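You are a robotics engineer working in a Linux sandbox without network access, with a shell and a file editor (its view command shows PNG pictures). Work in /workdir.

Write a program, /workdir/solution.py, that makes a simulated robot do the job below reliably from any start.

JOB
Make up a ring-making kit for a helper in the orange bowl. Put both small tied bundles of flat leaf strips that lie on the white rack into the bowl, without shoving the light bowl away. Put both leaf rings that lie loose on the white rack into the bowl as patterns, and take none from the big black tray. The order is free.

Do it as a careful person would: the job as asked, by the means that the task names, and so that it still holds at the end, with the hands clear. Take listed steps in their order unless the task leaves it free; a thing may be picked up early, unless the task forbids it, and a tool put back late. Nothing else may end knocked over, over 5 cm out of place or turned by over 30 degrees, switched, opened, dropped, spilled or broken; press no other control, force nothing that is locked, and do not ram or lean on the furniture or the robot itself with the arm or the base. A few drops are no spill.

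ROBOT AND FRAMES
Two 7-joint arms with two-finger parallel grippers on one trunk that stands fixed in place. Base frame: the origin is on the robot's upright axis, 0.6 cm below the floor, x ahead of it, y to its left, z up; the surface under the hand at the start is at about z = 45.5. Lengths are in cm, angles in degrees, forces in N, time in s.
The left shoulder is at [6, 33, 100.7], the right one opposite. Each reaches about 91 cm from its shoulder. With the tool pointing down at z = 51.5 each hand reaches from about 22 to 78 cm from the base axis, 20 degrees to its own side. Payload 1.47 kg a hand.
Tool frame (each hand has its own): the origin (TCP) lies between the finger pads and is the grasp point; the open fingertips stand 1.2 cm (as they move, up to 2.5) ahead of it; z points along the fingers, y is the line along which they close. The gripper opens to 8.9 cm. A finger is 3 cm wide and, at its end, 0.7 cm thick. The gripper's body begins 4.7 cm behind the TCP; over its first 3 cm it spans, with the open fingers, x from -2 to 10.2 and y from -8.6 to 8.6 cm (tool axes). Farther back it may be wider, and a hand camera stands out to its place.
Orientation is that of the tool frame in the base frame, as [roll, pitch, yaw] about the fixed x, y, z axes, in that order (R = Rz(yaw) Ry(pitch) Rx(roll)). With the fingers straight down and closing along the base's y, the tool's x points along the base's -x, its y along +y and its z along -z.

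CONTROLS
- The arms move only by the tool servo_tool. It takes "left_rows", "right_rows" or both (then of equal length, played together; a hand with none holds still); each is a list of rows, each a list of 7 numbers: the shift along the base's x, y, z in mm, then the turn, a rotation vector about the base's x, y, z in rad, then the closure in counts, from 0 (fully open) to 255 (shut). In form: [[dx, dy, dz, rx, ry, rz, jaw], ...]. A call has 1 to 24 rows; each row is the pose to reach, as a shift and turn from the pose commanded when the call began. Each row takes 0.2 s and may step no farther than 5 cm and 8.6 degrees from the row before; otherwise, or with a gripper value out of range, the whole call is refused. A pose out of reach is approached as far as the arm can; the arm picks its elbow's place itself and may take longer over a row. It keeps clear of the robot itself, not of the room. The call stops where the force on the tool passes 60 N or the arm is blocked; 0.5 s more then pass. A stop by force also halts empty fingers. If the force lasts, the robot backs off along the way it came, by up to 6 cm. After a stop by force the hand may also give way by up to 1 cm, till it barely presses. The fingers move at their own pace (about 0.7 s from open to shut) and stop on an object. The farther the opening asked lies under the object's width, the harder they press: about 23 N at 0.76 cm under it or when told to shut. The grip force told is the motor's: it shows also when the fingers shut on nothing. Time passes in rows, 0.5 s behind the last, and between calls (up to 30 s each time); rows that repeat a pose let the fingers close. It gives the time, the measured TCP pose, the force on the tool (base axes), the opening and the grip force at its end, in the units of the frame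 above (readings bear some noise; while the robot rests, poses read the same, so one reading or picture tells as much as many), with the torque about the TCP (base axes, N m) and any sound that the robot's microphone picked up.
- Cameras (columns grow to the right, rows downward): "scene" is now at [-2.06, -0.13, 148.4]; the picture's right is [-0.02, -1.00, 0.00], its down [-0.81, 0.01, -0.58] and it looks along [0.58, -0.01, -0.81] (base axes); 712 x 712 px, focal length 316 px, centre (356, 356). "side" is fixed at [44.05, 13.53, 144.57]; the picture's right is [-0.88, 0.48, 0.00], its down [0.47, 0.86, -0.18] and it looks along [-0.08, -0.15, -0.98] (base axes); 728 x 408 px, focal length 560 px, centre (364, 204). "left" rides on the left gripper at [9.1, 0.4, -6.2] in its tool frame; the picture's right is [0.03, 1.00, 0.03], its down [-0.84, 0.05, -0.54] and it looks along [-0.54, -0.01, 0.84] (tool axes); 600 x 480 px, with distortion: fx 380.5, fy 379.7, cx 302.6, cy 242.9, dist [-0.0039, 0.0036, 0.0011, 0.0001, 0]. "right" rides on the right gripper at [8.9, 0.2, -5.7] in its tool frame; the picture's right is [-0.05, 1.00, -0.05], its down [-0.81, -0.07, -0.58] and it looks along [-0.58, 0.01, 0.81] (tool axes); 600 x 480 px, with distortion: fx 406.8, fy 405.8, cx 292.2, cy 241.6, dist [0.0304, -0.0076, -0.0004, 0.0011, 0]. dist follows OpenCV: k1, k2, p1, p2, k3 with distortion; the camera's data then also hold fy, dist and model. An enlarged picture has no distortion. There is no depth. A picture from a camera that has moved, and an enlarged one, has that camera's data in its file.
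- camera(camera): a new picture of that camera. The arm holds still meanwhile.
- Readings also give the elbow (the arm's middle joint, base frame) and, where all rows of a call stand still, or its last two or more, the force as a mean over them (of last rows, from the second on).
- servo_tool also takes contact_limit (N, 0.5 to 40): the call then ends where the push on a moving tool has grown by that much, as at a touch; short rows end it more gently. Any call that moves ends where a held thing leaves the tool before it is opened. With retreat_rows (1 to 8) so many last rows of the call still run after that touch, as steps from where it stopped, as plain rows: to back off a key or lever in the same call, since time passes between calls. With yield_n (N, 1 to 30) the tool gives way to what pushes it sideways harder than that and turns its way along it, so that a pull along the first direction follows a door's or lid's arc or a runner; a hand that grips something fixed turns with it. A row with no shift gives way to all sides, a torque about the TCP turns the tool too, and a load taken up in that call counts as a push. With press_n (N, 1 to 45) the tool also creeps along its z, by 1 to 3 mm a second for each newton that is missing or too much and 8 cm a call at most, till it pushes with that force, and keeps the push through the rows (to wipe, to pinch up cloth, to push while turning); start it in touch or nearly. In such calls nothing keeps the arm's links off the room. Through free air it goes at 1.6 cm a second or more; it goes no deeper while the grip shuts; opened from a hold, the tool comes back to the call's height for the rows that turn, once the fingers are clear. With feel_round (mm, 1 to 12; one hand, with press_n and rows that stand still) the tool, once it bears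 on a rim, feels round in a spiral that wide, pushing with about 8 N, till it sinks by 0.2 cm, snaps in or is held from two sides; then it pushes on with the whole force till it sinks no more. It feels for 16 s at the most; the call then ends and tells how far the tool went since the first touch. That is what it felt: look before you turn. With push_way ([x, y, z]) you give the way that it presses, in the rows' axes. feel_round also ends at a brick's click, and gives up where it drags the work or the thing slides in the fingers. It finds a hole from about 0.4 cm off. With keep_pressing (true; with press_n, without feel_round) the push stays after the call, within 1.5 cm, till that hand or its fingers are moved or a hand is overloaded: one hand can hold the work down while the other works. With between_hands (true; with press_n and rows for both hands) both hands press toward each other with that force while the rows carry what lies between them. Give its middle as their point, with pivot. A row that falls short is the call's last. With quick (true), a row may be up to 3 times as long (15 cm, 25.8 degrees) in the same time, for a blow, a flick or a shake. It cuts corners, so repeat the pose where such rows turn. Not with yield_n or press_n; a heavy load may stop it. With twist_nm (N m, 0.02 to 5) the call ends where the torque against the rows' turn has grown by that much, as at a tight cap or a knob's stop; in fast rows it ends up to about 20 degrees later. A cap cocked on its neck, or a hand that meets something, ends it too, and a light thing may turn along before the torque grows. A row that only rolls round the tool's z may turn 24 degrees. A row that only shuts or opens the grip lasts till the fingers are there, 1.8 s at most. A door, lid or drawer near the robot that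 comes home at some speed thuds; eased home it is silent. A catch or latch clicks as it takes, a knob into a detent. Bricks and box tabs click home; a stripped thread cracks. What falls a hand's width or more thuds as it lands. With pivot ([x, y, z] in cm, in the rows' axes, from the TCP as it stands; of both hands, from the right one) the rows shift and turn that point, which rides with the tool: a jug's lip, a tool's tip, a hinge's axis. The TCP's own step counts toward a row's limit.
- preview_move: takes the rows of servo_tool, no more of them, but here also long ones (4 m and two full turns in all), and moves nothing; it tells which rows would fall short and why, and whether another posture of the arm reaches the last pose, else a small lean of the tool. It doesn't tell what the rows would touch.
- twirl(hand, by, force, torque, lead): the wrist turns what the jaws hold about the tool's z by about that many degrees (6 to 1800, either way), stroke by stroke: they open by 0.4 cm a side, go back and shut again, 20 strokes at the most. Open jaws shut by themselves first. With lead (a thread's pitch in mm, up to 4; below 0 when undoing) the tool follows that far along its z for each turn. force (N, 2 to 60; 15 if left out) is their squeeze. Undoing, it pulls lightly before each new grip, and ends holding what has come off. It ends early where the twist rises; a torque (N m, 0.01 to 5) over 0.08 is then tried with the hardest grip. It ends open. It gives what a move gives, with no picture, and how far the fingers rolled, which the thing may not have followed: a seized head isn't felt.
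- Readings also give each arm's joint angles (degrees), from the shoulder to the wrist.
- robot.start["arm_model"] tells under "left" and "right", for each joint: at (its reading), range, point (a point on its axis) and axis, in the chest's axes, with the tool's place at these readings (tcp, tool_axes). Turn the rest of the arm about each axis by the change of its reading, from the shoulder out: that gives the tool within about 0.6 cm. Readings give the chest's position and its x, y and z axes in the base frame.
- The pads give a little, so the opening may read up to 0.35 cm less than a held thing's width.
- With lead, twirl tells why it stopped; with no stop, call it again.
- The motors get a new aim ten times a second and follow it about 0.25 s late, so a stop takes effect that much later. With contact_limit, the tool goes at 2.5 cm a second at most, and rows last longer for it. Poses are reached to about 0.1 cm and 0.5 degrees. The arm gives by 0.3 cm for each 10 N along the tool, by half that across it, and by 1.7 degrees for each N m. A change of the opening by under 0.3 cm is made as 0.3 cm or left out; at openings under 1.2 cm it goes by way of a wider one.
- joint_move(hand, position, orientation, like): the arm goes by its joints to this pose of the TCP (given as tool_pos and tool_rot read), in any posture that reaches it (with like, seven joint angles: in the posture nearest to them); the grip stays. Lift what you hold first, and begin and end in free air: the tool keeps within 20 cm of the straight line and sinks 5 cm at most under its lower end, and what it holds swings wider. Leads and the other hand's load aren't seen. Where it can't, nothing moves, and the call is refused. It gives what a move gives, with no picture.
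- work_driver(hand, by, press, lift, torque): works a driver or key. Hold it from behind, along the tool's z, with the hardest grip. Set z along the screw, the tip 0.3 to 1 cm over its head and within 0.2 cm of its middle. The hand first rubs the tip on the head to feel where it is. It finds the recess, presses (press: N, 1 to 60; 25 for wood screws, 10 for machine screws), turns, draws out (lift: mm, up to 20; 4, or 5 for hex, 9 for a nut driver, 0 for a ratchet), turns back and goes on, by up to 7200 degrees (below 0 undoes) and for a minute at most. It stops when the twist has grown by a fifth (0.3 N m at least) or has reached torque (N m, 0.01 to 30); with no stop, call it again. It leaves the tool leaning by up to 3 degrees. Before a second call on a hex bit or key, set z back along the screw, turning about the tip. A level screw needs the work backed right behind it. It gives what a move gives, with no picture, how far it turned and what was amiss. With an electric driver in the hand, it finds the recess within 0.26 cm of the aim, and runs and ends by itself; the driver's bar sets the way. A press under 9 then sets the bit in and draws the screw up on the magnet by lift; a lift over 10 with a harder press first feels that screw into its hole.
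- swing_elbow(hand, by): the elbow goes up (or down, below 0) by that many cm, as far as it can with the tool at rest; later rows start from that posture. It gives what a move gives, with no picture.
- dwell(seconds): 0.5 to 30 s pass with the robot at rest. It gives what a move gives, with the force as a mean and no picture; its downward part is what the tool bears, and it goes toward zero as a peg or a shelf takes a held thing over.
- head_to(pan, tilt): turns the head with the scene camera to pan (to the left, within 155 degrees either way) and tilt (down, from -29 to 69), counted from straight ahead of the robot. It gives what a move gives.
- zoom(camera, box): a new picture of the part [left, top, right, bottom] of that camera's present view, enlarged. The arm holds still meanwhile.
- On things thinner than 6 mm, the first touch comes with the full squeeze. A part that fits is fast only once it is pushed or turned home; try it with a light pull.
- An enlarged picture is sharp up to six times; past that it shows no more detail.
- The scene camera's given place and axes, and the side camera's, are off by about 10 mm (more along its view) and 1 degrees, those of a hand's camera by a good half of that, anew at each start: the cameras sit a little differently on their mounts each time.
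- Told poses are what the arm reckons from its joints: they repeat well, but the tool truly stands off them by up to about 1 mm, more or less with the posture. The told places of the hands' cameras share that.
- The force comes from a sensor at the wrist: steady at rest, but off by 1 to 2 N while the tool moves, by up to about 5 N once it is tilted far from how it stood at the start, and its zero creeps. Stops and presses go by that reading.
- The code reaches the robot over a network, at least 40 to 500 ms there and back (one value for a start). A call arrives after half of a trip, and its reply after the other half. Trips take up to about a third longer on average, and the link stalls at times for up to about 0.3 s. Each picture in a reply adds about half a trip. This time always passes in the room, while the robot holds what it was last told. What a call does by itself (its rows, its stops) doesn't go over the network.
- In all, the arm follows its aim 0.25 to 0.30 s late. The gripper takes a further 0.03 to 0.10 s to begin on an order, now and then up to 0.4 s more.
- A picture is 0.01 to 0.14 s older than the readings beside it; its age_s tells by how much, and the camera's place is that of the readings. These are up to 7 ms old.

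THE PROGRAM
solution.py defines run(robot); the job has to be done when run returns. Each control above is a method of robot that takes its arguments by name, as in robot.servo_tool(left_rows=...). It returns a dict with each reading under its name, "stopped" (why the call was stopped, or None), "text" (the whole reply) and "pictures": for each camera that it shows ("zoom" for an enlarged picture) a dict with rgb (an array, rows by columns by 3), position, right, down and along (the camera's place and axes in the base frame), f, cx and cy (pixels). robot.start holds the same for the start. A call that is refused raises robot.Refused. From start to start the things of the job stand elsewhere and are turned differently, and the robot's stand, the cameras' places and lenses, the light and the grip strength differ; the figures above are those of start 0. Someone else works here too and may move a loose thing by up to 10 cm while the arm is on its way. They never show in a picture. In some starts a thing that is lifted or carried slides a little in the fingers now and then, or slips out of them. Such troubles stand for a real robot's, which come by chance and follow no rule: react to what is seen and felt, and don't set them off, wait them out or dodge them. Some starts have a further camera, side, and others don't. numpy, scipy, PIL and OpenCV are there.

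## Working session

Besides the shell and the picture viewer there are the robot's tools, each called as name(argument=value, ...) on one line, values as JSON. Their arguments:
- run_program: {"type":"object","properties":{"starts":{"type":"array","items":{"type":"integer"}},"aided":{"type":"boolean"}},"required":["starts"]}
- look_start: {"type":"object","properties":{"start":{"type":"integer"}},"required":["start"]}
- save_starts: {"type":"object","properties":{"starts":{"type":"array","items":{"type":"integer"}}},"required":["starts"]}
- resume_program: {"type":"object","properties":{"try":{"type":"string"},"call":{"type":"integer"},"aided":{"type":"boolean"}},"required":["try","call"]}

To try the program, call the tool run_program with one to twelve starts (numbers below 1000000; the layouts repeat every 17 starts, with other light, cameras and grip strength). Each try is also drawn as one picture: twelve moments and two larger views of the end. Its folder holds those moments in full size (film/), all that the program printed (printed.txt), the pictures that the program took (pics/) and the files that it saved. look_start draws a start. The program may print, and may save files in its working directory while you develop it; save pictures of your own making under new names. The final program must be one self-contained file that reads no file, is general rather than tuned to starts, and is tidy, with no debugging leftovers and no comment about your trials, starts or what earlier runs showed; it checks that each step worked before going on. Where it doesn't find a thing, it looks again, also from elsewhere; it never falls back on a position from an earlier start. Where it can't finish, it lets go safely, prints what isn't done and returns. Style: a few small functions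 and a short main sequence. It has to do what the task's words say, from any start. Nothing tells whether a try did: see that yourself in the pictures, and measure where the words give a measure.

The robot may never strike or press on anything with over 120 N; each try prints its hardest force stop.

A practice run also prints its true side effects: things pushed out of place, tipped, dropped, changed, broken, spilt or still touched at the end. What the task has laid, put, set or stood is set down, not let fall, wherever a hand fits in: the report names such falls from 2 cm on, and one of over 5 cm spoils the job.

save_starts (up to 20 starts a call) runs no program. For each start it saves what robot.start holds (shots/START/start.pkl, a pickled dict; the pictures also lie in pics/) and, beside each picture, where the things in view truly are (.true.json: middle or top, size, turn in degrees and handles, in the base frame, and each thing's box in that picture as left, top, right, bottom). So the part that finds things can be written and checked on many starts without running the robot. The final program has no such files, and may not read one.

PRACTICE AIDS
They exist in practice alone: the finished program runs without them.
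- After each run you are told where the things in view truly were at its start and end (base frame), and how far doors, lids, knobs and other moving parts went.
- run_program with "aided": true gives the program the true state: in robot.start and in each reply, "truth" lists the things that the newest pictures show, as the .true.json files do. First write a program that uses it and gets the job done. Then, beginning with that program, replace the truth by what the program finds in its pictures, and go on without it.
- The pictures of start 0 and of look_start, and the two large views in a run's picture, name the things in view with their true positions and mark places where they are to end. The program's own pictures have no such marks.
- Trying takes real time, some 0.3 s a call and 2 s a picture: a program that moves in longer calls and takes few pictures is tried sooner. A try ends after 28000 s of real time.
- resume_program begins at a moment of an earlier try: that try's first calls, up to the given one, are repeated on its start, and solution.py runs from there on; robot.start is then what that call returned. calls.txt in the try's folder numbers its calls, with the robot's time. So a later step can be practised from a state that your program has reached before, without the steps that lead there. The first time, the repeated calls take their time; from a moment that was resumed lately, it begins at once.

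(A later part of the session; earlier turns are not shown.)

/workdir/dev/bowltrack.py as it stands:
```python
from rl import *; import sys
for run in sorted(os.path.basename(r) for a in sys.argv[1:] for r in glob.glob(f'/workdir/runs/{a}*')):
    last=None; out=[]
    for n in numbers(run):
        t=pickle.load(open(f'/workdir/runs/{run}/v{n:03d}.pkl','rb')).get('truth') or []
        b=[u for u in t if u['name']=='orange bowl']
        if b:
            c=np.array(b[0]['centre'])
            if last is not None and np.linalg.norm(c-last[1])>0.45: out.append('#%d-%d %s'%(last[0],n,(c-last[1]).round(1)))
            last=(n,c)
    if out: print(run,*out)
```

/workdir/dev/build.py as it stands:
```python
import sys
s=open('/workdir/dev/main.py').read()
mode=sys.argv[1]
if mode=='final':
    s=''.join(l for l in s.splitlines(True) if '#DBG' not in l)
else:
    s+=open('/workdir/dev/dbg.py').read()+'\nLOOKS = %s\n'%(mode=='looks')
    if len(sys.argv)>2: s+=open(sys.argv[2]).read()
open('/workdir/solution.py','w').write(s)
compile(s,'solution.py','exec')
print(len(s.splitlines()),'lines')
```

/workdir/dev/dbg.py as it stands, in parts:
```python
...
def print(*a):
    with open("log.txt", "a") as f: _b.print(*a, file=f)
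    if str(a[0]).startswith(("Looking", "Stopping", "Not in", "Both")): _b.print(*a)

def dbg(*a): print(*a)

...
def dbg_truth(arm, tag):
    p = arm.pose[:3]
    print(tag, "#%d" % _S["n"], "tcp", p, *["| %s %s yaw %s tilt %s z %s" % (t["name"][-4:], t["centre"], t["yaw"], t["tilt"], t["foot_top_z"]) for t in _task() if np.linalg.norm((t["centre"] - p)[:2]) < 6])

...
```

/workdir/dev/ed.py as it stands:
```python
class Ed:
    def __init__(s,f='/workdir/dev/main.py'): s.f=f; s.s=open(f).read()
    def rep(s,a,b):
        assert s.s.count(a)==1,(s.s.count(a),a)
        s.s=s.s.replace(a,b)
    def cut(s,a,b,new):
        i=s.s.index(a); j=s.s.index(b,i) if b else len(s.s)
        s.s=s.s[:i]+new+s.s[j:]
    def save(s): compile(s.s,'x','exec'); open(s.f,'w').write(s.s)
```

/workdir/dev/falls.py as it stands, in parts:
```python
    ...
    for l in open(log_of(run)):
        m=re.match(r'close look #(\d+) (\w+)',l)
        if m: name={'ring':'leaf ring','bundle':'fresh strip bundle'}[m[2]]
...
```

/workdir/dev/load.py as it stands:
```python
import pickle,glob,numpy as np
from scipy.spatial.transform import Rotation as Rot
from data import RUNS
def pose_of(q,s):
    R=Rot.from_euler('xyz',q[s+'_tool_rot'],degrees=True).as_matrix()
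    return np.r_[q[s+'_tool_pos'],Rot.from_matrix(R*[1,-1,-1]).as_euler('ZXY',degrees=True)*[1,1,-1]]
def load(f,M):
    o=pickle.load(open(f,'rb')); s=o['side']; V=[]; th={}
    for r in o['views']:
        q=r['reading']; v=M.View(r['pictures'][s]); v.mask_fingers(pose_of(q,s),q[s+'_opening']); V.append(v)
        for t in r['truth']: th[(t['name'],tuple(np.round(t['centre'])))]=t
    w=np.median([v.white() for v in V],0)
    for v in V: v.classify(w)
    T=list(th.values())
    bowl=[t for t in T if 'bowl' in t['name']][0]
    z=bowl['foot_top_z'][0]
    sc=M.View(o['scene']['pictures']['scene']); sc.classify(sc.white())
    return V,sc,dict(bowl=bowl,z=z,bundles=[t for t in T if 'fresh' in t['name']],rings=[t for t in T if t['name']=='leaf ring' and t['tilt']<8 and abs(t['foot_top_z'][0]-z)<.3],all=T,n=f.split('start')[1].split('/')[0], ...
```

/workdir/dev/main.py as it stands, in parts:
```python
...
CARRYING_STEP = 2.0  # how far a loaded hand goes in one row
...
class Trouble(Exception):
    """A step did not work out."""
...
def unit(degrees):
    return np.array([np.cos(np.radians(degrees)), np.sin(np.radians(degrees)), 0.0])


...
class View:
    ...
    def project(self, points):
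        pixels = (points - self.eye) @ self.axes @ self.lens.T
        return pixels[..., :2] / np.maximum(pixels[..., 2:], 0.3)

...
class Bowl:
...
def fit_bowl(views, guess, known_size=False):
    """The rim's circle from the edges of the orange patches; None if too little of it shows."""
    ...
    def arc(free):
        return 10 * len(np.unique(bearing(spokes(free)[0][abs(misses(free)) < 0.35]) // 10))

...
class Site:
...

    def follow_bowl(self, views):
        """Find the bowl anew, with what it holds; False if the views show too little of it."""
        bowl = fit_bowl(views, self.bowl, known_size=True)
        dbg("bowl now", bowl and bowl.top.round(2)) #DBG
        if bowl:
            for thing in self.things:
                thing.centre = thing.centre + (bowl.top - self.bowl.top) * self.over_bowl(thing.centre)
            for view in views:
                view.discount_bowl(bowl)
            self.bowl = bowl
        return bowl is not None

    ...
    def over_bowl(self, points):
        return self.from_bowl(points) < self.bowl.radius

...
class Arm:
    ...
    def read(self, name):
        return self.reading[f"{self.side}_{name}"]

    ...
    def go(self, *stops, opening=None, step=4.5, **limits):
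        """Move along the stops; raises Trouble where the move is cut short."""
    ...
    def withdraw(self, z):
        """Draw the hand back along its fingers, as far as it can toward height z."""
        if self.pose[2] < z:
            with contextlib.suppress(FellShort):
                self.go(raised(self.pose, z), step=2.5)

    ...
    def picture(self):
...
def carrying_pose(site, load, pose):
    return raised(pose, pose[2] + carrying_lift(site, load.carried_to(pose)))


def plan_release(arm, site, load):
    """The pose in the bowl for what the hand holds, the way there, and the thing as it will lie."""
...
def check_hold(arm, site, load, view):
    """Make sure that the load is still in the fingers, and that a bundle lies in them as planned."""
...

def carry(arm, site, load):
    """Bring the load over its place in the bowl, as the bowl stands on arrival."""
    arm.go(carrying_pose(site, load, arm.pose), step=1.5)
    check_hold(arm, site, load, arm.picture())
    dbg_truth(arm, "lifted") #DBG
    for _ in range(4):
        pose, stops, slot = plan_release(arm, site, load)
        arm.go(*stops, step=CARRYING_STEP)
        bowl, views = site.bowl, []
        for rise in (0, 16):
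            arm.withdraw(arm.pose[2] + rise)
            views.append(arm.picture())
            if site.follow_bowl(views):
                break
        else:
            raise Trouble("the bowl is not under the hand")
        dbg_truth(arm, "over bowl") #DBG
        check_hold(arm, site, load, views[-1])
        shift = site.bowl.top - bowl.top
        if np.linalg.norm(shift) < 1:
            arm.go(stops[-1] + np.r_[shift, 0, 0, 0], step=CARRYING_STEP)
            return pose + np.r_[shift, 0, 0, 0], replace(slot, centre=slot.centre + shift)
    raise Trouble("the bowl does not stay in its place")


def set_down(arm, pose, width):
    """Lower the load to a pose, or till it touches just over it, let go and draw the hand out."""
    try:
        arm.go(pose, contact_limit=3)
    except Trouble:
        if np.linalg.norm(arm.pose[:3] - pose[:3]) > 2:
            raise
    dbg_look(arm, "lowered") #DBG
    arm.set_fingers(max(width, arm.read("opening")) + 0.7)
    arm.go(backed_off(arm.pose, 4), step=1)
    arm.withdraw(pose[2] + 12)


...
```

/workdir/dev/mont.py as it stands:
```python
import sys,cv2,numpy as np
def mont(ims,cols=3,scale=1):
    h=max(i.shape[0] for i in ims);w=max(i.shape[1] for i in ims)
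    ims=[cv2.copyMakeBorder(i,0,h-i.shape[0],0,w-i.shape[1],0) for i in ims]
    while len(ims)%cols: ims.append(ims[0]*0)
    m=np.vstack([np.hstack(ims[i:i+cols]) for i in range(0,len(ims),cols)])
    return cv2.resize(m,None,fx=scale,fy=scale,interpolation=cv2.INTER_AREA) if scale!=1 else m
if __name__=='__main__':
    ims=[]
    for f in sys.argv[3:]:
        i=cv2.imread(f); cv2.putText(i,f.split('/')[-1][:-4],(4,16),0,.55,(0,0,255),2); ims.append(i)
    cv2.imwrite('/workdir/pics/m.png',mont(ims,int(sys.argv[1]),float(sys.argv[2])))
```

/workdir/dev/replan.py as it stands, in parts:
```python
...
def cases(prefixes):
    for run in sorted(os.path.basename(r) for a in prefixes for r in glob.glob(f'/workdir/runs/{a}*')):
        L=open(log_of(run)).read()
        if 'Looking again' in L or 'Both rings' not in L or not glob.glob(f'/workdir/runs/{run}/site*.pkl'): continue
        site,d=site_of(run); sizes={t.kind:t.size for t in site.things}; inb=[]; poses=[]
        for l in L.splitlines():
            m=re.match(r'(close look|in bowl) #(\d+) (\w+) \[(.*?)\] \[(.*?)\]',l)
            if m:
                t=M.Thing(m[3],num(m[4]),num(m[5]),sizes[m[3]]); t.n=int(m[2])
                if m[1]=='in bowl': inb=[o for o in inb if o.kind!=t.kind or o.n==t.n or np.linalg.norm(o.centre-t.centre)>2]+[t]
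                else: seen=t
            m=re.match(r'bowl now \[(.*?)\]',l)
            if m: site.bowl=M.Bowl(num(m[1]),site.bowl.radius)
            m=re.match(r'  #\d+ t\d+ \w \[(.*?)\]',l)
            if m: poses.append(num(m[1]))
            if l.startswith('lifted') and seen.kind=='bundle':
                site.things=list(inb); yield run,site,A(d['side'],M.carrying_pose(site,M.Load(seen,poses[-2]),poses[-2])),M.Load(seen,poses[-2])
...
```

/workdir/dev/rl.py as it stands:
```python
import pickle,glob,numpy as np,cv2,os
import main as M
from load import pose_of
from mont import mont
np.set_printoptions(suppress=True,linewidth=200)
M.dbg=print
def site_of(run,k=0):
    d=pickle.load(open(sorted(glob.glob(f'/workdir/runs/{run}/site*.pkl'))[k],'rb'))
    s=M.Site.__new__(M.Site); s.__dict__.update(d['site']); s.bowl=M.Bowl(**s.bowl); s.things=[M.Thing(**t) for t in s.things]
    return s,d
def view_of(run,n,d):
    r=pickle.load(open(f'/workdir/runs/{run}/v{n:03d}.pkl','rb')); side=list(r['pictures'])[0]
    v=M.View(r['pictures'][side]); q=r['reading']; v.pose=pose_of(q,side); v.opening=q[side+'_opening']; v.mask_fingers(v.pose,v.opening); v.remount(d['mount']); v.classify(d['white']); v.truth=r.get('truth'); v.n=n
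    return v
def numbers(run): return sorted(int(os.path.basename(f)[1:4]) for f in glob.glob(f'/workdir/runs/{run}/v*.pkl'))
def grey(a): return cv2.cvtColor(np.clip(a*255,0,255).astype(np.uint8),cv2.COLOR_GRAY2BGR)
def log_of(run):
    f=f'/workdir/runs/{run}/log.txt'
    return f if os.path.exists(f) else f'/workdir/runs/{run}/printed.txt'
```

View /tmp/s.png

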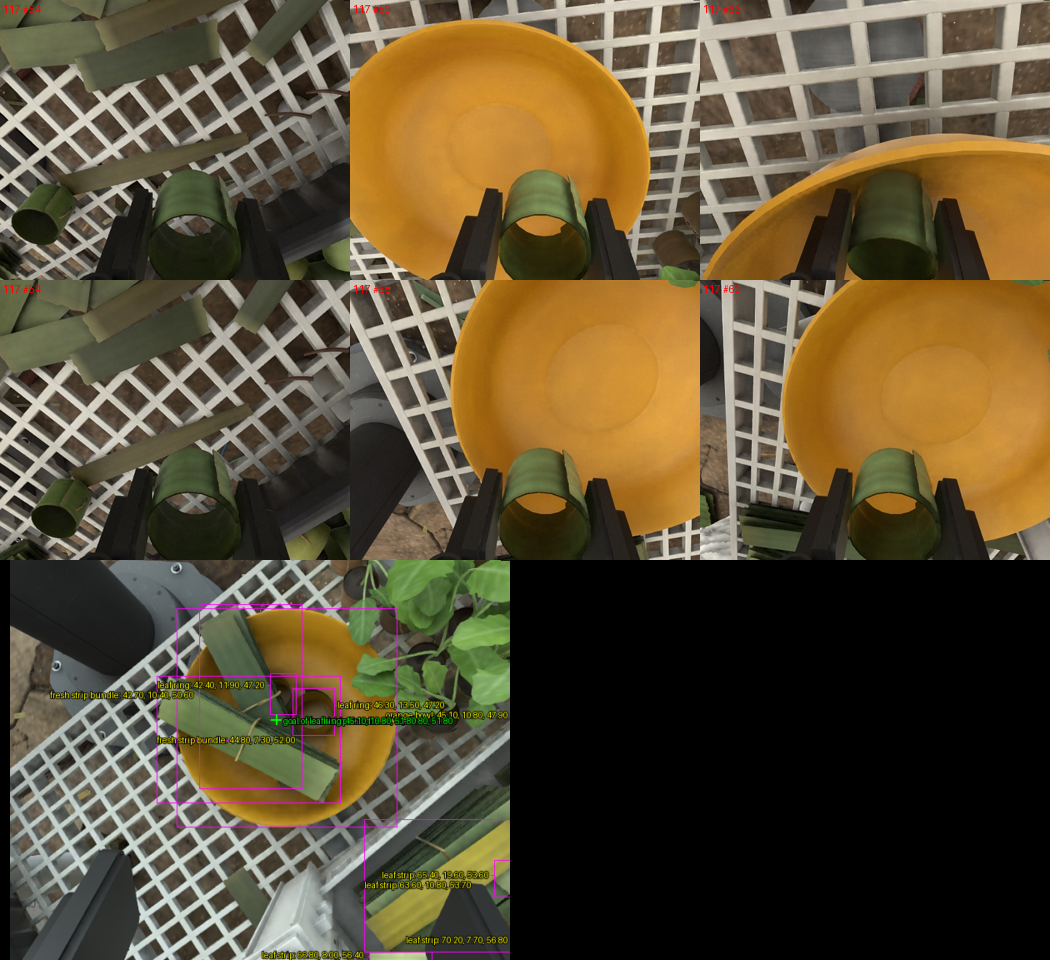

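```bash
cd /workdir/dev; cat > lowlook.py <<'E'
from rl import *; import re,sys
M.dbg=lambda *a:None
num=lambda s:np.array(s.replace(',',' ').split(),float)
for run in sorted(os.path.basename(r) for a in sys.argv[2:] for r in glob.glob(f'/workdir/runs/{a}*')):
    if not glob.glob(f'/workdir/runs/{run}/site*.pkl'): continue
    site,d=site_of(run); out=[]
    for l in open(log_of(run)):
        m=re.match(r'close look #(\d+) (\w+)',l)
        if m: k=m[2][0]
        m=re.match(r'bowl now \[(.*?)\]',l)
        if m: site.bowl=M.Bowl(num(m[1]),site.bowl.radius)
        m=re.match(sys.argv[1]+r' #(\d+)',l)
        if m:
            v=view_of(run,int(m[1]),d); b=M.fit_bowl([v],site.bowl,True)
            out.append(k+':'+('None' if b is None else 'same' if b is site.bowl else '%.1f'%np.linalg.norm(b.top-site.bowl.top)))
    if out: print(run[9:],*out,end=' | ')
E
python3 lowlook.py lowered 016 022 023 037 044 06; echo; grep -h "no longer" -B3 ../runs/0[1-6]*/log.txt ../runs/0[12]*/printed.txt 2>/dev/null | grep -c "no longer"; python3 - <<'E'
import glob,os,re
# at which of the close looks was a move noticed?
for d in sorted(glob.glob('/workdir/runs/0*')):
    f=d+'/log.txt' if os.path.exists(d+'/log.txt') else d+'/printed.txt'
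    if not os.path.exists(f): continue
    n=0
    for l in open(f):
        if l.startswith('plan'): n=0
        if l.startswith('close look'): n+=1
        if 'no longer where' in l and n: print(d[-12:],n,end='; ')
E
```

```text
17 r:same r:same b:same b:0.1 | 18 r:same r:None b:None b:same b:0.1 | 19 r:same r:same b:None b:0.5 b:same | 20 r:same r:same b:0.1 b:same | 26 r:same r:None b:0.0 b:None b:None b:None b:None b:None | 28 r:0.5 r:None b:same b:0.0 | 29 r:same r:None b:same b:0.1 | 31 r:same r:None b:0.1 b:0.0 | 32 r:None r:None b:None b:None b:None b:None b:None | 33 r:0.1 r:None b:same b:0.1 | 18 r:same r:None b:None b:same | 19 r:None r:same r:None b:0.0 | 26 r:same r:None b:0.0 b:None b:same | 34 r:same r:None b:0.0 b:None b:None b:None b:None b:None | 19 r:None r:same b:same b:0.1 | 26 r:same r:None b:0.0 b:0.0 | 34 r:same r:None b:same b:None | 36 r:same r:None b:0.0 b:0.1 | 37 r:0.0 r:same b:0.2 b:0.0 | 38 r:0.1 r:same b:0.1 b:same | 39 r:same r:None b:0.0 b:same | 40 r:0.1 r:None b:0.1 b:same | 106 r:same r:None b:None b:0.1 | 108 r:same r:None b:0.0 b:same | 110 r:0.0 r:None b:0.1 b:0.0 | 19 r:same r:None b:same b:0.1 | 26 r:same r:None b:same b:0.0 | 41 r:same r:None | 42 r:same r:None b:same b:same | 43 r:None r:None b:None b:None | 44 r:0.1 r:None b:0.0 | 45 r:same r:same b:0.1 b:same | 46 r:same b:None b:0.0 | 47 r:same r:None b:same b:None b:0.0 | 48 r:same r:None b:same | 49 r:same r:None b:0.1 b:0.1 | 117 r:same r:None b:0.1 b:0.0 | 120 r:same r:None b:same b:same | 117 r:None r:None b:same b:same | 120 r:same r:None b:same b:0.1 | 128 r:None r:None b:None b:0.1 | 18 r:same r:same b:0.0 b:same | 26 r:same r:None b:0.3 b:same | 
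18
/016_start19 2; /022_start34 3; /023_start36 3; /023_start37 2; 037_start110 3; /043_start41 3; /044_start45 2; /044_start49 3; /048_start47 2; /061_start26 3; 
```

```bash
cd /workdir/dev; python3 - <<'E'
from ed import Ed
e=Ed()
e.rep("def fit_bowl(views, guess, known_size=False):","def fit_bowl(views, guess, known_size=False, least_arc=100):")
e.rep("if arc(free) >= 100 and","if arc(free) >= least_arc and")
e.save()
E
sed -i 's/site.bowl,True)/site.bowl,True,40)/' lowlook.py; python3 lowlook.py lowered 016 022 023 037 044 06 | sed 's/[rb]://g'
```

```text
17 0.0 0.0 0.0 0.1 | 18 0.0 None None 0.1 0.1 | 19 0.1 0.1 None 0.5 0.0 | 20 0.1 0.0 0.1 0.1 | 26 0.0 None 0.0 None None None None None | 28 0.5 None 0.1 0.0 | 29 0.1 None 0.1 0.1 | 31 0.0 0.0 0.1 0.0 | 32 0.0 0.1 None None None None None | 33 0.1 None 0.1 0.1 | 18 0.1 0.1 0.0 0.0 | 19 None 0.0 None 0.0 | 26 0.0 None 0.0 None 0.0 | 34 0.1 None 0.0 None None None None None | 19 None 0.6 0.0 0.1 | 26 0.0 None 0.0 0.0 | 34 0.0 None 0.1 None | 36 0.0 None 0.0 0.1 | 37 0.0 0.1 0.2 0.0 | 38 0.1 0.0 0.1 0.1 | 39 0.1 None 0.0 0.1 | 40 0.1 None 0.1 0.2 | 106 0.1 None 0.4 0.1 | 108 0.1 None 0.0 0.1 | 110 0.0 None 0.1 0.0 | 19 0.0 None 0.0 0.1 | 26 0.0 None 0.1 0.0 | 41 0.0 None | 42 0.0 None 0.0 0.1 | 43 None None None None | 44 0.1 None 0.0 | 45 0.1 0.1 0.1 0.1 | 46 0.1 None 0.0 | 47 0.1 None 0.0 None 0.0 | 48 0.0 None 0.1 | 49 0.1 None 0.1 0.1 | 117 0.1 None 0.1 0.0 | 120 0.0 None 0.1 0.2 | 117 5.7 None 0.0 0.1 | 120 0.0 None 0.2 0.1 | 128 None 0.0 0.0 0.1 | 18 0.1 0.0 0.0 0.0 | 26 0.0 None 0.3 0.0 | 
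```

```bash
cd /workdir/dev; python3 - <<'E'
from ed import Ed
e=Ed()
s=open('main.py').read()
a=s.index("def carry(arm, site, load):"); b=s.index("def set_down(")
e.rep(s[a:b],'''def bowl_shift(arm, site, load):
    """How far the bowl under the loaded hand has moved, seen from higher up if need be."""
    bowl, views = site.bowl, []
    for rise in (0, 16):
        arm.withdraw(arm.pose[2] + rise)
        views.append(arm.picture())
        if site.follow_bowl(views):
            dbg_truth(arm, "over bowl") #DBG
            check_hold(arm, site, load, views[-1])
            return site.bowl.top - bowl.top
    raise Trouble("the bowl is not under the hand")


def carry(arm, site, load):
    """Bring the load to just over its place in the bowl, checking on the way down that the bowl still stands there."""
    arm.go(carrying_pose(site, load, arm.pose), step=1.5)
    check_hold(arm, site, load, arm.picture())
    dbg_truth(arm, "lifted") #DBG
    for _ in range(4):
        pose, stops, slot = plan_release(arm, site, load)
        arm.go(*stops, step=CARRYING_STEP)
        shift = bowl_shift(arm, site, load)
        if np.linalg.norm(shift) < 1:
            bowl, (over, pose) = site.bowl, [stops[-1], pose] + np.r_[shift, 0, 0, 0]
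            arm.go(over, step=CARRYING_STEP)
            arm.go((over + pose) / 2, contact_limit=3)
            site.follow_bowl([arm.picture()], least_arc=40)
            if np.linalg.norm(site.bowl.top - bowl.top) < 1.5:
                return pose, replace(slot, centre=slot.centre + shift)
            arm.go(over, step=CARRYING_STEP)
    raise Trouble("the bowl does not stay in its place")


''')
e.rep("    def follow_bowl(self, views):","    def follow_bowl(self, views, least_arc=100):")
e.rep("bowl = fit_bowl(views, self.bowl, known_size=True)","bowl = fit_bowl(views, self.bowl, known_size=True, least_arc=least_arc)")
e.save()
E
grep -n "Looking again" -B16 -A1 ../runs/061_start128/log.txt | cut -c1-260
```

```text
115-  #120 t224 r [ 46.7   1.4  55.7 174.3  -3.4  30. ] err 0.05 [  19   75   19   74    0   57 -148] F [-0.6, 0.0, -1.6] open 3.45 26.5 
116-   in hand 0.75
117-   hold 0.88 [ 0.4  0.1 -1.4] [ 2.  0. -1.]
118-lifted #122 tcp [46.72  1.38 55.66] | ndle [41.4, 2.1, 53.4] yaw 174.0 tilt 4 z [51.6, 55.2]
119-plan [ 39.8  11.6  51.3 145.8  -3.2  43.9] cost 4.25 strain 0.0 twist 93.0
120-preview every row is in reach
121-release [-2.93 -1.42  0.14] [147.   0.  14.] toward 157.0 clear [2.19]
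122-  #124 t232 r [ 39.8  11.6  56.9 145.8  -3.2  43.9] err 0.10 [  17   77   29   81   16   45 -132] F [-0.9, 0.0, -1.1] open 3.45 26.3 
123-bowl now [38.08 16.25 49.64]
124-over bowl #126 tcp [39.83 11.66 56.87] | bowl [38.0, 16.3, 46.8] yaw -77.0 tilt 0 z [43.6, 50.0] | ndle [35.0, 15.0, 55.6] yaw 146.0 tilt 7 z [53.2, 58.0] | ring [35.6, 14.7, 46.0] yaw 4.0 tilt 0 z [44.3, 47.6]
125-   in hand 0.65
126-   hold 0.95 [ 1.2 -0.6 -2.4] [1. 0. 1.]
127-  #127 t236 r [ 42.1   9.9  59.9 146.1  -2.9  43.7] err 0.05 [  14   73   29   83   16   48 -132] F [-0.6, -0.2, -1.1] open 3.45 26.5 
128-   in hand 0.7
129-  #130 t240 r [ 46.7   1.4  55.7 174.3  -3.4  30. ] err 0.11 [  18   75   19   74    0   56 -148] F [-0.7, -0.3, -1.3] open 3.45 26.3 
130-  #131 t245 r [ 41.8   2.4  47.  174.3  -3.4  30. ] err 2.56 [  20   82   20   74   -1   49 -147] F [-0.7, -0.1, -0.8] open 3.45 26.2 stopped in row 3 (right hand): the force on the tool changed by as much as was asked; the commanded pose now lies on the r
131:Looking again: stopped in row 3 (right hand): the force on the tool changed by as much as was asked; the commanded pose now lies on the row's line, as far along as the tool got
132-  #132 t246 r [ 42.9   2.2  46.4 174.   -3.5  30.2] err 2.74 [  20   82   20   74   -1   49 -147] F [-1.0, -0.5, -0.7] open 3.45 26.7 stopped in row 1 (right hand): the force on the tool changed by as much as was asked; the commanded pose now lies on the r
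```

```bash
cd /workdir; python3 dev/build.py dbg
```

```text
1265 lines
```

run_program(starts=[117,34,43], aided=true)

```text
start 117: the program ran to its end; ended at 282 s after 180 calls; force stops 0; side effects: none; picture: runs/062_start117/film.png
truly, at the start (base frame, cm): fresh strip bundle middle [36.8, -14.4, 46.1], turned -16.0 degrees; orange bowl middle [40.3, 7.0, 47.9], turned -80.0 degrees; fresh strip bundle middle [37.0, -6.4, 46.1], turned 1.0 degrees; leaf ring middle [53.0, -15.5, 46.6], turned -93.0 degrees; leaf ring middle [67.3, -18.3, 46.6], turned -96.0 degrees; leaf ring middle [39.9, -35.2, 53.6], turned -1.0 degrees; leaf ring middle [45.2, -42.4, 52.6], turned 163.0 degrees; leaf ring middle [37.4, -42.2, 54.5], turned -167.0 degrees; leaf ring middle [45.6, -30.4, 52.2], turned 166.0 degrees; leaf ring middle [53.0, -43.4, 53.0], turned -13.0 degrees; leaf ring middle [49.0, -33.5, 50.4], turned 35.0 degrees; leaf ring middle [52.3, -39.2, 50.7], turned 115.0 degrees; leaf ring middle [43.3, -32.9, 50.1], turned 16.0 degrees; leaf ring middle [40.5, -30.3, 51.2], turned 59.0 degrees; leaf ring middle [41.6, -38.7, 50.2], turned 3.0 degrees; leaf ring middle [53.7, -34.7, 50.5], turned -163.0 degrees
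truly, at the end (base frame, cm): fresh strip bundle middle [39.8, 9.8, 50.7], turned -15.0 degrees; orange bowl middle [40.3, 7.0, 47.9], turned -80.0 degrees; fresh strip bundle middle [37.9, 5.1, 50.6], turned -6.0 degrees; leaf ring middle [37.4, 6.8, 47.2], turned -94.0 degrees; leaf ring middle [39.7, 9.9, 47.2], turned -53.0 degrees; leaf strip middle [66.8, 8.0, 56.4], turned -127.0 degrees; leaf strip middle [63.6, 10.8, 53.7], turned -95.0 degrees; leaf strip middle [70.2, 7.7, 56.8], turned -75.0 degrees; leaf strip middle [72.3, 6.2, 56.0], turned -175.0 degrees; leaf strip middle [74.4, 5.2, 56.8], turned -135.0 degrees; leaf strip middle [71.1, 14.9, 56.6], turned -90.0 degrees; leaf strip middle [74.8, 2.0, 57.1], turned -145.0 degrees; leaf strip middle [74.0, 6.7, 56.2], turned -81.0 degrees; leaf strip middle [73.8, 9.1, 56.6], turned -109.0 degrees; big strip bundle middle [65.5, 12.2, 49.3], turned -93.0 degrees; leaf strip middle [57.5, -4.3, 45.0], turned -5.0 degrees
Both rings and both bundles are in the bowl.

start 34: the program ran to its end; ended at 325 s after 179 calls; force stops 0; side effects: none; picture: runs/062_start34/film.png
truly, at the start (base frame, cm): fresh strip bundle middle [37.6, -5.1, 46.9], turned 9.0 degrees; orange bowl middle [38.2, 19.8, 48.8], turned -86.0 degrees; fresh strip bundle middle [36.8, 4.2, 46.9], turned -178.0 degrees; leaf ring middle [52.4, -2.6, 47.2], turned -81.0 degrees; leaf ring middle [68.7, -2.6, 47.4], turned -90.0 degrees; leaf ring middle [48.5, -17.2, 53.0], turned 173.0 degrees; leaf ring middle [69.9, -23.2, 54.3], turned 84.0 degrees; leaf ring middle [57.1, -20.6, 51.3], turned -156.0 degrees; leaf ring middle [56.1, -14.5, 50.6], turned 90.0 degrees; leaf ring middle [57.4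, -29.3, 53.8], turned -6.0 degrees; leaf ring middle [52.2, -19.9, 51.2], turned 42.0 degrees; leaf ring middle [56.2, -25.2, 51.5], turned 121.0 degrees; leaf ring middle [43.3, -22.6, 54.4], turned 5.0 degrees; leaf ring middle [61.5, -25.8, 51.6], turned -123.0 degrees; leaf ring middle [68.6, -21.0, 51.0], turned -120.0 degrees; leaf ring middle [71.3, -18.1, 51.5], turned 54.0 degrees
truly, at the end (base frame, cm): fresh strip bundle middle [39.5, 17.2, 51.5], turned 52.0 degrees; orange bowl middle [38.2, 19.8, 48.8], turned -86.0 degrees; fresh strip bundle middle [35.5, 20.0, 51.4], turned -130.0 degrees; leaf ring middle [35.6, 18.5, 48.0], turned 23.0 degrees; leaf ring middle [39.2, 16.8, 48.0], turned -142.0 degrees; leaf strip middle [61.7, 25.9, 54.7], turned -88.0 degrees; leaf strip middle [65.4, 23.5, 57.4], turned -120.0 degrees; leaf strip middle [62.5, 35.1, 54.5], turned -81.0 degrees; leaf strip middle [68.7, 23.5, 57.8], turned -69.0 degrees; leaf strip middle [65.3, 36.8, 57.1], turned -86.0 degrees; leaf strip middle [68.8, 31.0, 57.6], turned -84.0 degrees; leaf strip middle [68.6, 32.6, 57.4], turned -67.0 degrees; leaf strip middle [69.0, 34.4, 57.9], turned -111.0 degrees; cabbage seedling middle [48.7, 35.3, 52.5], turned -90.0 degrees; big strip bundle middle [63.6, 27.6, 50.2], turned -86.0 degrees; leaf strip middle [70.9, 22.3, 57.0], turned -169.0 degrees
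Both rings and both bundles are in the bowl.

start 43: the program ran to its end; ended at 334 s after 194 calls; force stops 0; side effects: none; picture: runs/062_start43/film.png
truly, at the start (base frame, cm): fresh strip bundle middle [42.0, -6.5, 45.0], turned 7.0 degrees; orange bowl middle [38.0, 16.3, 46.8], turned -77.0 degrees; fresh strip bundle middle [36.4, 3.1, 45.0], turned 175.0 degrees; leaf ring middle [55.7, -4.2, 45.4], turned -81.0 degrees; leaf ring middle [67.7, -5.0, 45.4], turned -89.0 degrees; leaf ring middle [43.4, -24.7, 52.2], turned 6.0 degrees; leaf ring middle [48.3, -19.3, 50.8], turned 174.0 degrees; leaf ring middle [41.9, -31.7, 53.0], turned -160.0 degrees; leaf ring middle [49.4, -31.0, 51.2], turned 170.0 degrees; leaf ring middle [43.3, -19.9, 49.9], turned 67.0 degrees; leaf ring middle [52.0, -21.9, 49.1], turned 43.0 degrees; leaf ring middle [57.1, -30.9, 51.6], turned -5.0 degrees; leaf ring middle [46.4, -22.1, 48.8], turned 23.0 degrees; leaf ring middle [56.7, -22.5, 49.2], turned -155.0 degrees; leaf ring middle [40.7, -27.4, 49.8], turned -145.0 degrees; leaf ring middle [45.5, -27.8, 48.9], turned 10.0 degrees
truly, at the end (base frame, cm): fresh strip bundle middle [38.3, 12.9, 50.1], turned 161.0 degrees; orange bowl middle [38.0, 16.3, 46.8], turned -77.0 degrees; fresh strip bundle middle [37.3, 19.4, 49.2], turned -32.0 degrees; leaf ring middle [35.2, 16.0, 46.0], turned -62.0 degrees; leaf ring middle [38.4, 13.2, 46.0], turned -157.0 degrees; leaf strip middle [60.4, 22.5, 52.5], turned -87.0 degrees; leaf strip middle [64.0, 20.3, 55.2], turned -119.0 degrees; leaf strip middle [67.2, 20.2, 55.5], turned -68.0 degrees; leaf strip middle [61.0, 31.5, 52.6], turned -80.0 degrees; leaf strip middle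 [63.6, 33.2, 54.9], turned -85.0 degrees; leaf strip middle [67.1, 27.6, 55.4], turned -83.0 degrees; leaf strip middle [66.9, 29.1, 55.2], turned -66.0 degrees; leaf strip middle [67.2, 30.9, 55.7], turned -110.0 degrees; leaf strip middle [69.3, 19.1, 54.8], turned -168.0 degrees; big strip bundle middle [62.2, 24.2, 48.1], turned -85.0 degrees; leaf strip middle [70.5, 22.2, 55.4], turned -102.0 degrees
Both rings and both bundles are in the bowl.
```

```bash
cd /workdir; for d in runs/062*; do grep -A6 "^over bowl" $d/log.txt | grep "^bowl now" | tr '\n' ' '; echo; done; cat > dev/exp_moved.py <<'E'


# TEST only: once per thing, believe the bowl 4 cm off after the look from above
_shift, _done = bowl_shift, []
def bowl_shift(arm, site, load):
    s = _shift(arm, site, load)
    if not any(l is load for l in _done):
        _done.append(load); off = 4 * unit(100 * len(_done))
        for t in site.things: t.centre = t.centre + off * site.over_bowl(t.centre)
        site.bowl = Bowl(site.bowl.top + off, site.bowl.radius); dbg("TEST offset", off.round(1))
    return s
E
python3 dev/build.py dbg dev/exp_moved.py
```

```text
bowl now [40.24  7.09 50.98] bowl now None bowl now [40.13  6.99 50.98] bowl now [40.26  6.91 50.98] 
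bowl now [38.12 19.67 51.76] bowl now None bowl now [38.09 19.78 51.76] bowl now [38.14 19.73 51.76] 
bowl now [38.03 16.33 49.75] bowl now None bowl now [37.94 16.34 49.75] bowl now [35.79 17.74 49.75] bowl now [38.03 16.31 49.75] 
1276 lines
```

run_program(starts=[117], aided=true)

```text
start 117: the program ran to its end; ended at 580 s after 382 calls; force stops 0; side effects: orange bowl was pushed out of place; orange bowl hangs over the edge; fresh strip bundle was let fall 3 cm into its place; picture: runs/063_start117/film.png
truly, at the start (base frame, cm): fresh strip bundle middle [36.8, -14.4, 46.1], turned -16.0 degrees; orange bowl middle [40.3, 7.0, 47.9], turned -80.0 degrees; fresh strip bundle middle [37.0, -6.4, 46.1], turned 1.0 degrees; leaf ring middle [53.0, -15.5, 46.6], turned -93.0 degrees; leaf ring middle [67.3, -18.3, 46.6], turned -96.0 degrees; leaf ring middle [39.9, -35.2, 53.6], turned -1.0 degrees; leaf ring middle [45.2, -42.4, 52.6], turned 163.0 degrees; leaf ring middle [37.4, -42.2, 54.5], turned -167.0 degrees; leaf ring middle [45.6, -30.4, 52.2], turned 166.0 degrees; leaf ring middle [53.0, -43.4, 53.0], turned -13.0 degrees; leaf ring middle [49.0, -33.5, 50.4], turned 35.0 degrees; leaf ring middle [52.3, -39.2, 50.7], turned 115.0 degrees; leaf ring middle [43.3, -32.9, 50.1], turned 16.0 degrees; leaf ring middle [40.5, -30.3, 51.2], turned 59.0 degrees; leaf ring middle [41.6, -38.7, 50.2], turned 3.0 degrees; leaf ring middle [53.7, -34.7, 50.5], turned -163.0 degrees
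truly, at the end (base frame, cm): fresh strip bundle middle [27.2, 13.7, 50.3], turned 75.0 degrees; orange bowl middle [29.7, 15.8, 47.9], turned 30.0 degrees; fresh strip bundle middle [32.3, 14.7, 51.1], turned -93.0 degrees; leaf ring middle [32.3, 16.9, 47.2], turned -21.0 degrees; leaf ring middle [30.7, 13.0, 47.2], turned 134.0 degrees; cabbage seedling middle [40.9, 25.9, 50.6], turned -93.0 degrees; leaf strip middle [63.6, 10.8, 53.7], turned -95.0 degrees; long-leaved seedling middle [46.3, 24.3, 54.1], turned -96.0 degrees; cabbage seedling middle [51.5, 23.9, 54.1], turned -96.0 degrees; long-leaved seedling middle [26.5, 26.5, 49.5], turned -104.0 degrees; cabbage seedling middle [51.8, 21.5, 51.7], turned -96.0 degrees; leaf strip middle [66.8, 8.0, 56.4], turned -127.0 degrees; cabbage seedling middle [43.2, 29.5, 52.9], turned -96.0 degrees; leaf strip middle [65.4, 19.6, 53.6], turned -87.0 degrees; cabbage seedling middle [50.0, 28.8, 54.8], turned -96.0 degrees; cabbage seedling middle [53.7, 23.5, 53.7], turned -96.0 degrees
Looking again: a bundle does not show in the bowl where it was laid
Looking again: a bundle does not show in the bowl where it was laid
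Both rings and both bundles are in the bowl.
```

```bash
cd /workdir; grep -A9 "^TEST" runs/063_start117/log.txt | grep -v "preview\|^plan" | cut -c1-62
```

```text
TEST offset [-0.7  3.9  0. ]
  #60 t101 r [ 39.8  10.   57.4 155.3  -3.2   6. ] err 0.06 [ 
  #61 t103 r [ 39.8  10.   53.6 155.3  -3.2   6. ] err 0.07 [ 
bowl now [40.3   7.01 50.97]
  #64 t106 r [ 39.8  10.   57.4 155.3  -3.2   6. ] err 0.03 [ 
release [-3.08 -0.97 -3.42] [140.   0.   0.] toward 149.0 clea
  #66 t108 r [ 37.4   5.9  57.4 170.3  -3.2   6. ] err 0.04 [ 
bowl now [40.27  6.98 50.97]
--
TEST offset [-3.8 -1.4  0. ]
  #105 t166 r [41.  10.2 57.1 66.1  0.   0. ] err 0.01 [ 63  6
  #106 t168 r [41.  10.2 53.3 66.1  0.   0. ] err 0.05 [ 63  6
bowl now [40.26  6.98 50.97]
  #109 t170 r [41.  10.2 57.1 66.1  0.   0. ] err 0.08 [ 64  6
release [ 2.44  2.15 -3.39] [-4.  0.  0.] toward 149.0 clear [
  #111 t174 r [42.7  9.1 57.1 36.1  0.   0. ] err 0.08 [ 67  6
bowl now [40.25  7.01 50.97]
--
TEST offset [ 2.  -3.5  0. ]
  #149 t229 r [ 34.4   6.4  60.1 153.6  -5.6  14.3] err 0.03 [
  #150 t230 r [ 34.4   6.4  57.2 153.6  -5.6  14.3] err 0.07 [
bowl now [40.28  6.98 50.97]
  #153 t233 r [ 34.4   6.4  60.1 153.6  -5.6  14.3] err 0.09 [
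release [-1.45 -2.91 -0.14] [364.   0. -14.] toward 149.0 clea
  #155 t238 r [ 35.5   3.6  60.1 183.5  -5.6  14.3] err 0.06 [
bowl now [40.28  6.98 50.97]
--
TEST offset [3.1 2.6 0. ]
  #231 t347 r [ 34.1  10.9  59.4 125.9  -8.9   2.3] err 0.05 [
  #232 t349 r [ 34.1  10.9  57.1 125.9  -8.9   2.3] err 0.10 [
bowl now [35.04 16.48 50.97]
  #235 t352 r [ 34.1  10.9  59.4 125.9  -8.9   2.3] err 0.08 [
release [-1.1  -4.89  0.46] [205.   0.  10.] toward 160.0 clea
  #237 t360 r [32.7 10.9 71.4 26.   0.   1.8] err 0.06 [ 91  3
  #238 t362 r [32.7 10.9 59.8 26.   0.   1.8] err 0.09 [ 82  5
--
TEST offset [-3.1  2.6  0. ]
  #276 t418 r [ 32.6  10.5  62.9 206.3   0.    4.6] err 0.04 [
  #277 t424 r [32.6 10.5 60.6 52.   0.   4.6] err 0.04 [ 82  5
  #278 t425 r [32.6 10.5 60.2 26.3  0.   4.6] err 0.03 [ 88  5
bowl now [35.1  16.3  50.97]
  #281 t432 r [ 32.6  10.5  62.5 180.5  -0.    4.6] err 0.06 [
  #282 t434 r [ 32.6  10.5  62.9 206.3   0.    4.6] err 0.04 [
release [-0.91 -5.55  3.35] [209.   0.  11.] toward 159.0 clea
--
TEST offset [-2.  -3.5  0. ]
  #360 t547 r [23.3 15.9 63.8 46.4  0.   3.8] err 0.07 [ 90  4
  #361 t550 r [23.3 15.9 59.1 46.4  0.   3.8] err 0.14 [ 86  5
bowl now [29.7  15.83 50.97]
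  #364 t553 r [23.3 15.9 63.8 46.4  0.   3.8] err 0.10 [ 91  4
release [-3.05 -1.11  2.96] [439.   0. -14.] toward 164.0 clea
  #366 t558 r [26.5 13.2 63.1 81.6  5.7  7.1] err 0.08 [ 64  4
bowl now [29.59 15.76 50.97]
```

```bash
cd /workdir/dev; python3 - <<'E'
from ed import Ed
e=Ed()
e.rep("arm.go((over + pose) / 2, contact_limit=3)","arm.go(np.r_[(over + pose)[:3] / 2, pose[3:]], contact_limit=3)")
e.save()
E
python3 bowltrack.py 062 063; grep -n "^  #1[56][0-9] " ../runs/063_start117/log.txt | cut -c1-70 | sed -n 3,8p; grep -B9 -A5 "35.79 17.74" ../runs/062_start43/log.txt | cut -c1-100
```

```text
063_start117 #162-170 [-5.2  9.5  0. ] #291-299 [-5.4 -0.3 -0.1]
161:  #155 t238 r [ 35.5   3.6  60.1 183.5  -5.6  14.3] err 0.06 [  28
166:  #158 t241 r [ 35.5   3.6  60.1 183.5  -5.6  14.3] err 0.04 [  28
167:  #159 t246 r [35.5  3.6 57.6 29.2 -5.7 14.3] err 0.07 [ 48  62  2
168:  #160 t248 r [35.5  3.6 57.2  3.5 -5.6 14.3] err 0.12 [ 47  70  2
170:  #163 t255 r [ 35.5   3.6  54.6 157.8  -5.7  14.3] err 0.09 [  28
171:  #164 t257 r [ 35.5   3.6  54.2 183.5  -5.6  14.3] err 0.12 [  26
release [-2.87 -1.83  0.37] [-203.    0.    9.] toward -128.0 clear [1.74]
  #164 t287 l [ 35.2  13.3  60.7 -30.2  11.9   3.5] err 0.02 [ 71  46 -15 138  69  -1 -40] F [-0.1, 
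  #165 t289 l [ 34.8  14.   60.7 -24.1  11.9   3.1] err 0.04 [ 76  46 -20 139  69   3 -32] F [0.0, -
bowl now [38.04 16.3  49.75]
over bowl #167 tcp [34.78 14.   60.74] | ndle [35.1, 14.4, 58.2] yaw 157.0 tilt 10 z [55.5, 61.0] | 
   in hand 0.99
   hold 0.82 [-0.1  0.2  0.5] [-2.  0. -3.]
  #168 t292 l [ 34.8  14.   60.7 -24.1  11.9   3.1] err 0.04 [ 75  46 -19 139  72   3 -36] F [0.2, -
  #169 t294 l [ 34.8  14.   57.  -24.1  11.9   3.1] err 0.09 [ 64  53  -8 132  79  -5 -45] F [-0.3, 
bowl now [35.79 17.74 49.75]
  #172 t298 l [ 34.8  14.   60.7 -24.1  11.9   3.1] err 0.05 [ 76  47 -21 139  70   4 -33] F [0.1, 0
plan [ 32.8  15.9  53.7 -23.7   0.    3.1] cost 4.35 strain 0.13 twist -9.0
preview every row is in reach
release [-2.85 -1.85  0.37] [-202.    0.    9.] toward -127.0 clear [1.6]
  #174 t302 l [ 32.8  15.9  61.2 -23.7   0.    3.1] err 0.06 [ 55  40  -7 138 108   4 -82] F [-0.6, 
```

```bash
cd /workdir/dev; python3 - <<'E'
from rl import *
M.dbg=lambda *a:None
ims=[]
for run,n,c in (('062_start43',171,(38.04,16.3,49.75)),('061_start117',63,(40.22,7.02,51.03))):
    site,d=site_of(run); v=view_of(run,n,d); g=M.Bowl(np.array(c),site.bowl.radius)
    print(run,[(a,(lambda b:b and b.top.round(1).tolist())(M.fit_bowl([v],g,True,a))) for a in (40,50,60,70,80)])
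    im=v.rgb.copy(); b=M.fit_bowl([v],g,True,40)
    for bb,col in ((g,(0,0,255)),(b,(255,0,255))):
        for p in v.project(bb.top+np.array([M.unit(a) for a in range(0,360,2)])*bb.radius): cv2.circle(im,tuple(np.clip(p,-1e4,1e4).astype(int).tolist()),3,col,-1)
    ims.append(cv2.resize(im,(450,360)))
cv2.imwrite('/tmp/a.png',np.hstack(ims)[...,::-1])
E
```

```text
062_start43 [(40, [35.8, 17.7, 49.8]), (50, [35.8, 17.7, 49.8]), (60, [35.8, 17.7, 49.8]), (70, [35.8, 17.7, 49.8]), (80, None)]
061_start117 [(40, [44.0, 11.3, 51.0]), (50, [44.0, 11.3, 51.0]), (60, [44.0, 11.3, 51.0]), (70, [44.0, 11.3, 51.0]), (80, [44.0, 11.3, 51.0])]
```

View /tmp/a.png

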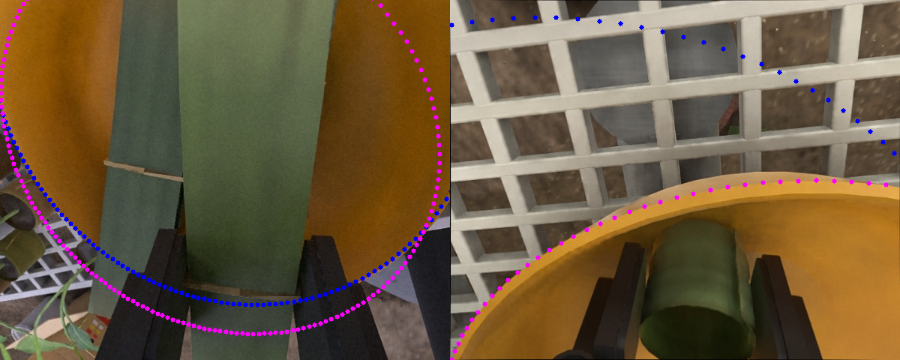

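```bash
cd /workdir/dev; python3 - <<'E'
from ed import Ed
e=Ed()
e.rep('''def fit_bowl(views, guess, known_size=False, least_arc=100):
    """The rim's circle from the edges of the orange patches; None if too little of it shows."""''',
'''def fit_bowl(views, guess, known_size=False, close_up=False):
    """The rim's circle from the edges of the orange patches; None if too little of it shows.
    Close up, a short arc will do if the guess doesn't explain it."""''')
e.rep("if arc(free) >= least_arc and","if arc(free) >= (arc(start) + 50 if close_up else 100) and")
e.rep("def follow_bowl(self, views, least_arc=100):","def follow_bowl(self, views, close_up=False):")
e.rep("known_size=True, least_arc=least_arc)","known_size=True, close_up=close_up)")
e.rep("site.follow_bowl([arm.picture()], least_arc=40)","site.follow_bowl([arm.picture()], close_up=True)")
e.save()
from rl import *
M.dbg=lambda *a:None
for run,n,c in (('062_start43',171,(38.04,16.3,49.75)),('061_start117',63,(40.22,7.02,51.03))):
    site,d=site_of(run); v=view_of(run,n,d); print(M.fit_bowl([v],M.Bowl(np.array(c),site.bowl.radius),True,True))
# pretend the bowl was elsewhere, in the half-way looks
import re
for run in ('062_start117','062_start34','062_start43'):
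    site,d=site_of(run); N=numbers(run); out=[]
    for l in open(log_of(run)):
        m=re.match(r'over bowl #(\d+)',l)
        if m:
            v=view_of(run,N[N.index(int(m[1]))+1],d); ok=0
            for a in range(0,360,45):
                for r in (4,8):
                    g=M.Bowl(site.bowl.top+r*M.unit(a),site.bowl.radius); b=M.fit_bowl([v],g,True,True)
                    ok+=b is not None and np.linalg.norm(b.top-g.top)>1.5
            out.append(ok)
    print(run,out,'of 16')
E
sed -i 's/site.bowl,True,40)/site.bowl,True,True)/' lowlook.py; python3 lowlook.py lowered 016 022 023 037 044 060 061 | tr ' ' '\n' | grep ':' | cut -d: -f2 | sort | uniq -c
```

```text
None
Bowl(top=array([44.03127759, 11.27323187, 51.03      ]), radius=np.float64(9.79161846510406))
062_start117 [np.int64(16), 0, np.int64(16), np.int64(16)] of 16
062_start34 [np.int64(16), 0, np.int64(16), np.int64(16)] of 16
062_start43 [np.int64(16), 0, np.int64(16), np.int64(16), np.int64(16), np.int64(16)] of 16
      1 0.5
      1 5.7
     65 None
    115 same
```

```bash
cd /workdir; python3 dev/build.py dbg dev/exp_moved.py
```

```text
1277 lines
```

run_program(starts=[117], aided=true)

```text
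start 117: the program ran to its end; ended at 331 s after 215 calls; force stops 0; side effects: none; picture: runs/064_start117/film.png
truly, at the start (base frame, cm): fresh strip bundle middle [36.8, -14.4, 46.1], turned -16.0 degrees; orange bowl middle [40.3, 7.0, 47.9], turned -80.0 degrees; fresh strip bundle middle [37.0, -6.4, 46.1], turned 1.0 degrees; leaf ring middle [53.0, -15.5, 46.6], turned -93.0 degrees; leaf ring middle [67.3, -18.3, 46.6], turned -96.0 degrees; leaf ring middle [39.9, -35.2, 53.6], turned -1.0 degrees; leaf ring middle [45.2, -42.4, 52.6], turned 163.0 degrees; leaf ring middle [37.4, -42.2, 54.5], turned -167.0 degrees; leaf ring middle [45.6, -30.4, 52.2], turned 166.0 degrees; leaf ring middle [53.0, -43.4, 53.0], turned -13.0 degrees; leaf ring middle [49.0, -33.5, 50.4], turned 35.0 degrees; leaf ring middle [52.3, -39.2, 50.7], turned 115.0 degrees; leaf ring middle [43.3, -32.9, 50.1], turned 16.0 degrees; leaf ring middle [40.5, -30.3, 51.2], turned 59.0 degrees; leaf ring middle [41.6, -38.7, 50.2], turned 3.0 degrees; leaf ring middle [53.7, -34.7, 50.5], turned -163.0 degrees
truly, at the end (base frame, cm): fresh strip bundle middle [45.8, 13.0, 51.3], turned -6.0 degrees; orange bowl middle [44.2, 10.2, 47.9], turned -80.0 degrees; fresh strip bundle middle [42.4, 7.1, 50.4], turned 16.0 degrees; leaf ring middle [45.9, 12.6, 47.2], turned 81.0 degrees; leaf ring middle [41.7, 10.9, 47.3], turned 45.0 degrees; leaf strip middle [66.8, 8.0, 56.4], turned -127.0 degrees; leaf strip middle [63.6, 10.8, 53.7], turned -95.0 degrees; leaf strip middle [70.2, 7.7, 56.8], turned -75.0 degrees; leaf strip middle [72.3, 6.2, 56.0], turned -175.0 degrees; leaf strip middle [71.1, 14.9, 56.6], turned -90.0 degrees; leaf strip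 middle [73.8, 9.1, 56.6], turned -109.0 degrees; leaf strip middle [74.4, 5.2, 56.8], turned -135.0 degrees; leaf strip middle [74.0, 6.7, 56.2], turned -81.0 degrees; leaf strip middle [71.1, 16.4, 56.4], turned -74.0 degrees; leaf strip middle [74.8, 2.0, 57.1], turned -145.0 degrees; leaf strip middle [65.4, 19.6, 53.6], turned -87.0 degrees
Both rings and both bundles are in the bowl.
```

```bash
cd /workdir/dev; python3 bowltrack.py 064; grep -B3 -A5 "^TEST" ../runs/064_start117/log.txt | grep "TEST\|bowl now" | cut -c1-60 | tr '\n' ' '; cd ..; python3 dev/build.py final; grep -n -i "dbg\|truth\|\bTEST\b\|open(" solution.py; python3 -c "import solution"; cp solution.py dev/final_v4.py; cp dev/main.py dev/main_v10.py
```

```text
064_start117 #54-59 [3.7 3.8 0. ] #161-168 [ 0.2 -0.5  0. ]
bowl now [44.   10.85 51.06] TEST offset [-0.7  3.9  0. ] bowl now [43.9  10.74 51.06] bowl now [43.85 10.75 51.06] TEST offset [-3.8 -1.4  0. ] bowl now [43.89 10.77 51.06] TEST offset [ 2.  -3.5  0. ] bowl now [43.86 10.72 51.06] TEST offset [3.1 2.6 0. ] bowl now [44.06 10.25 51.06] 1188 lines
```

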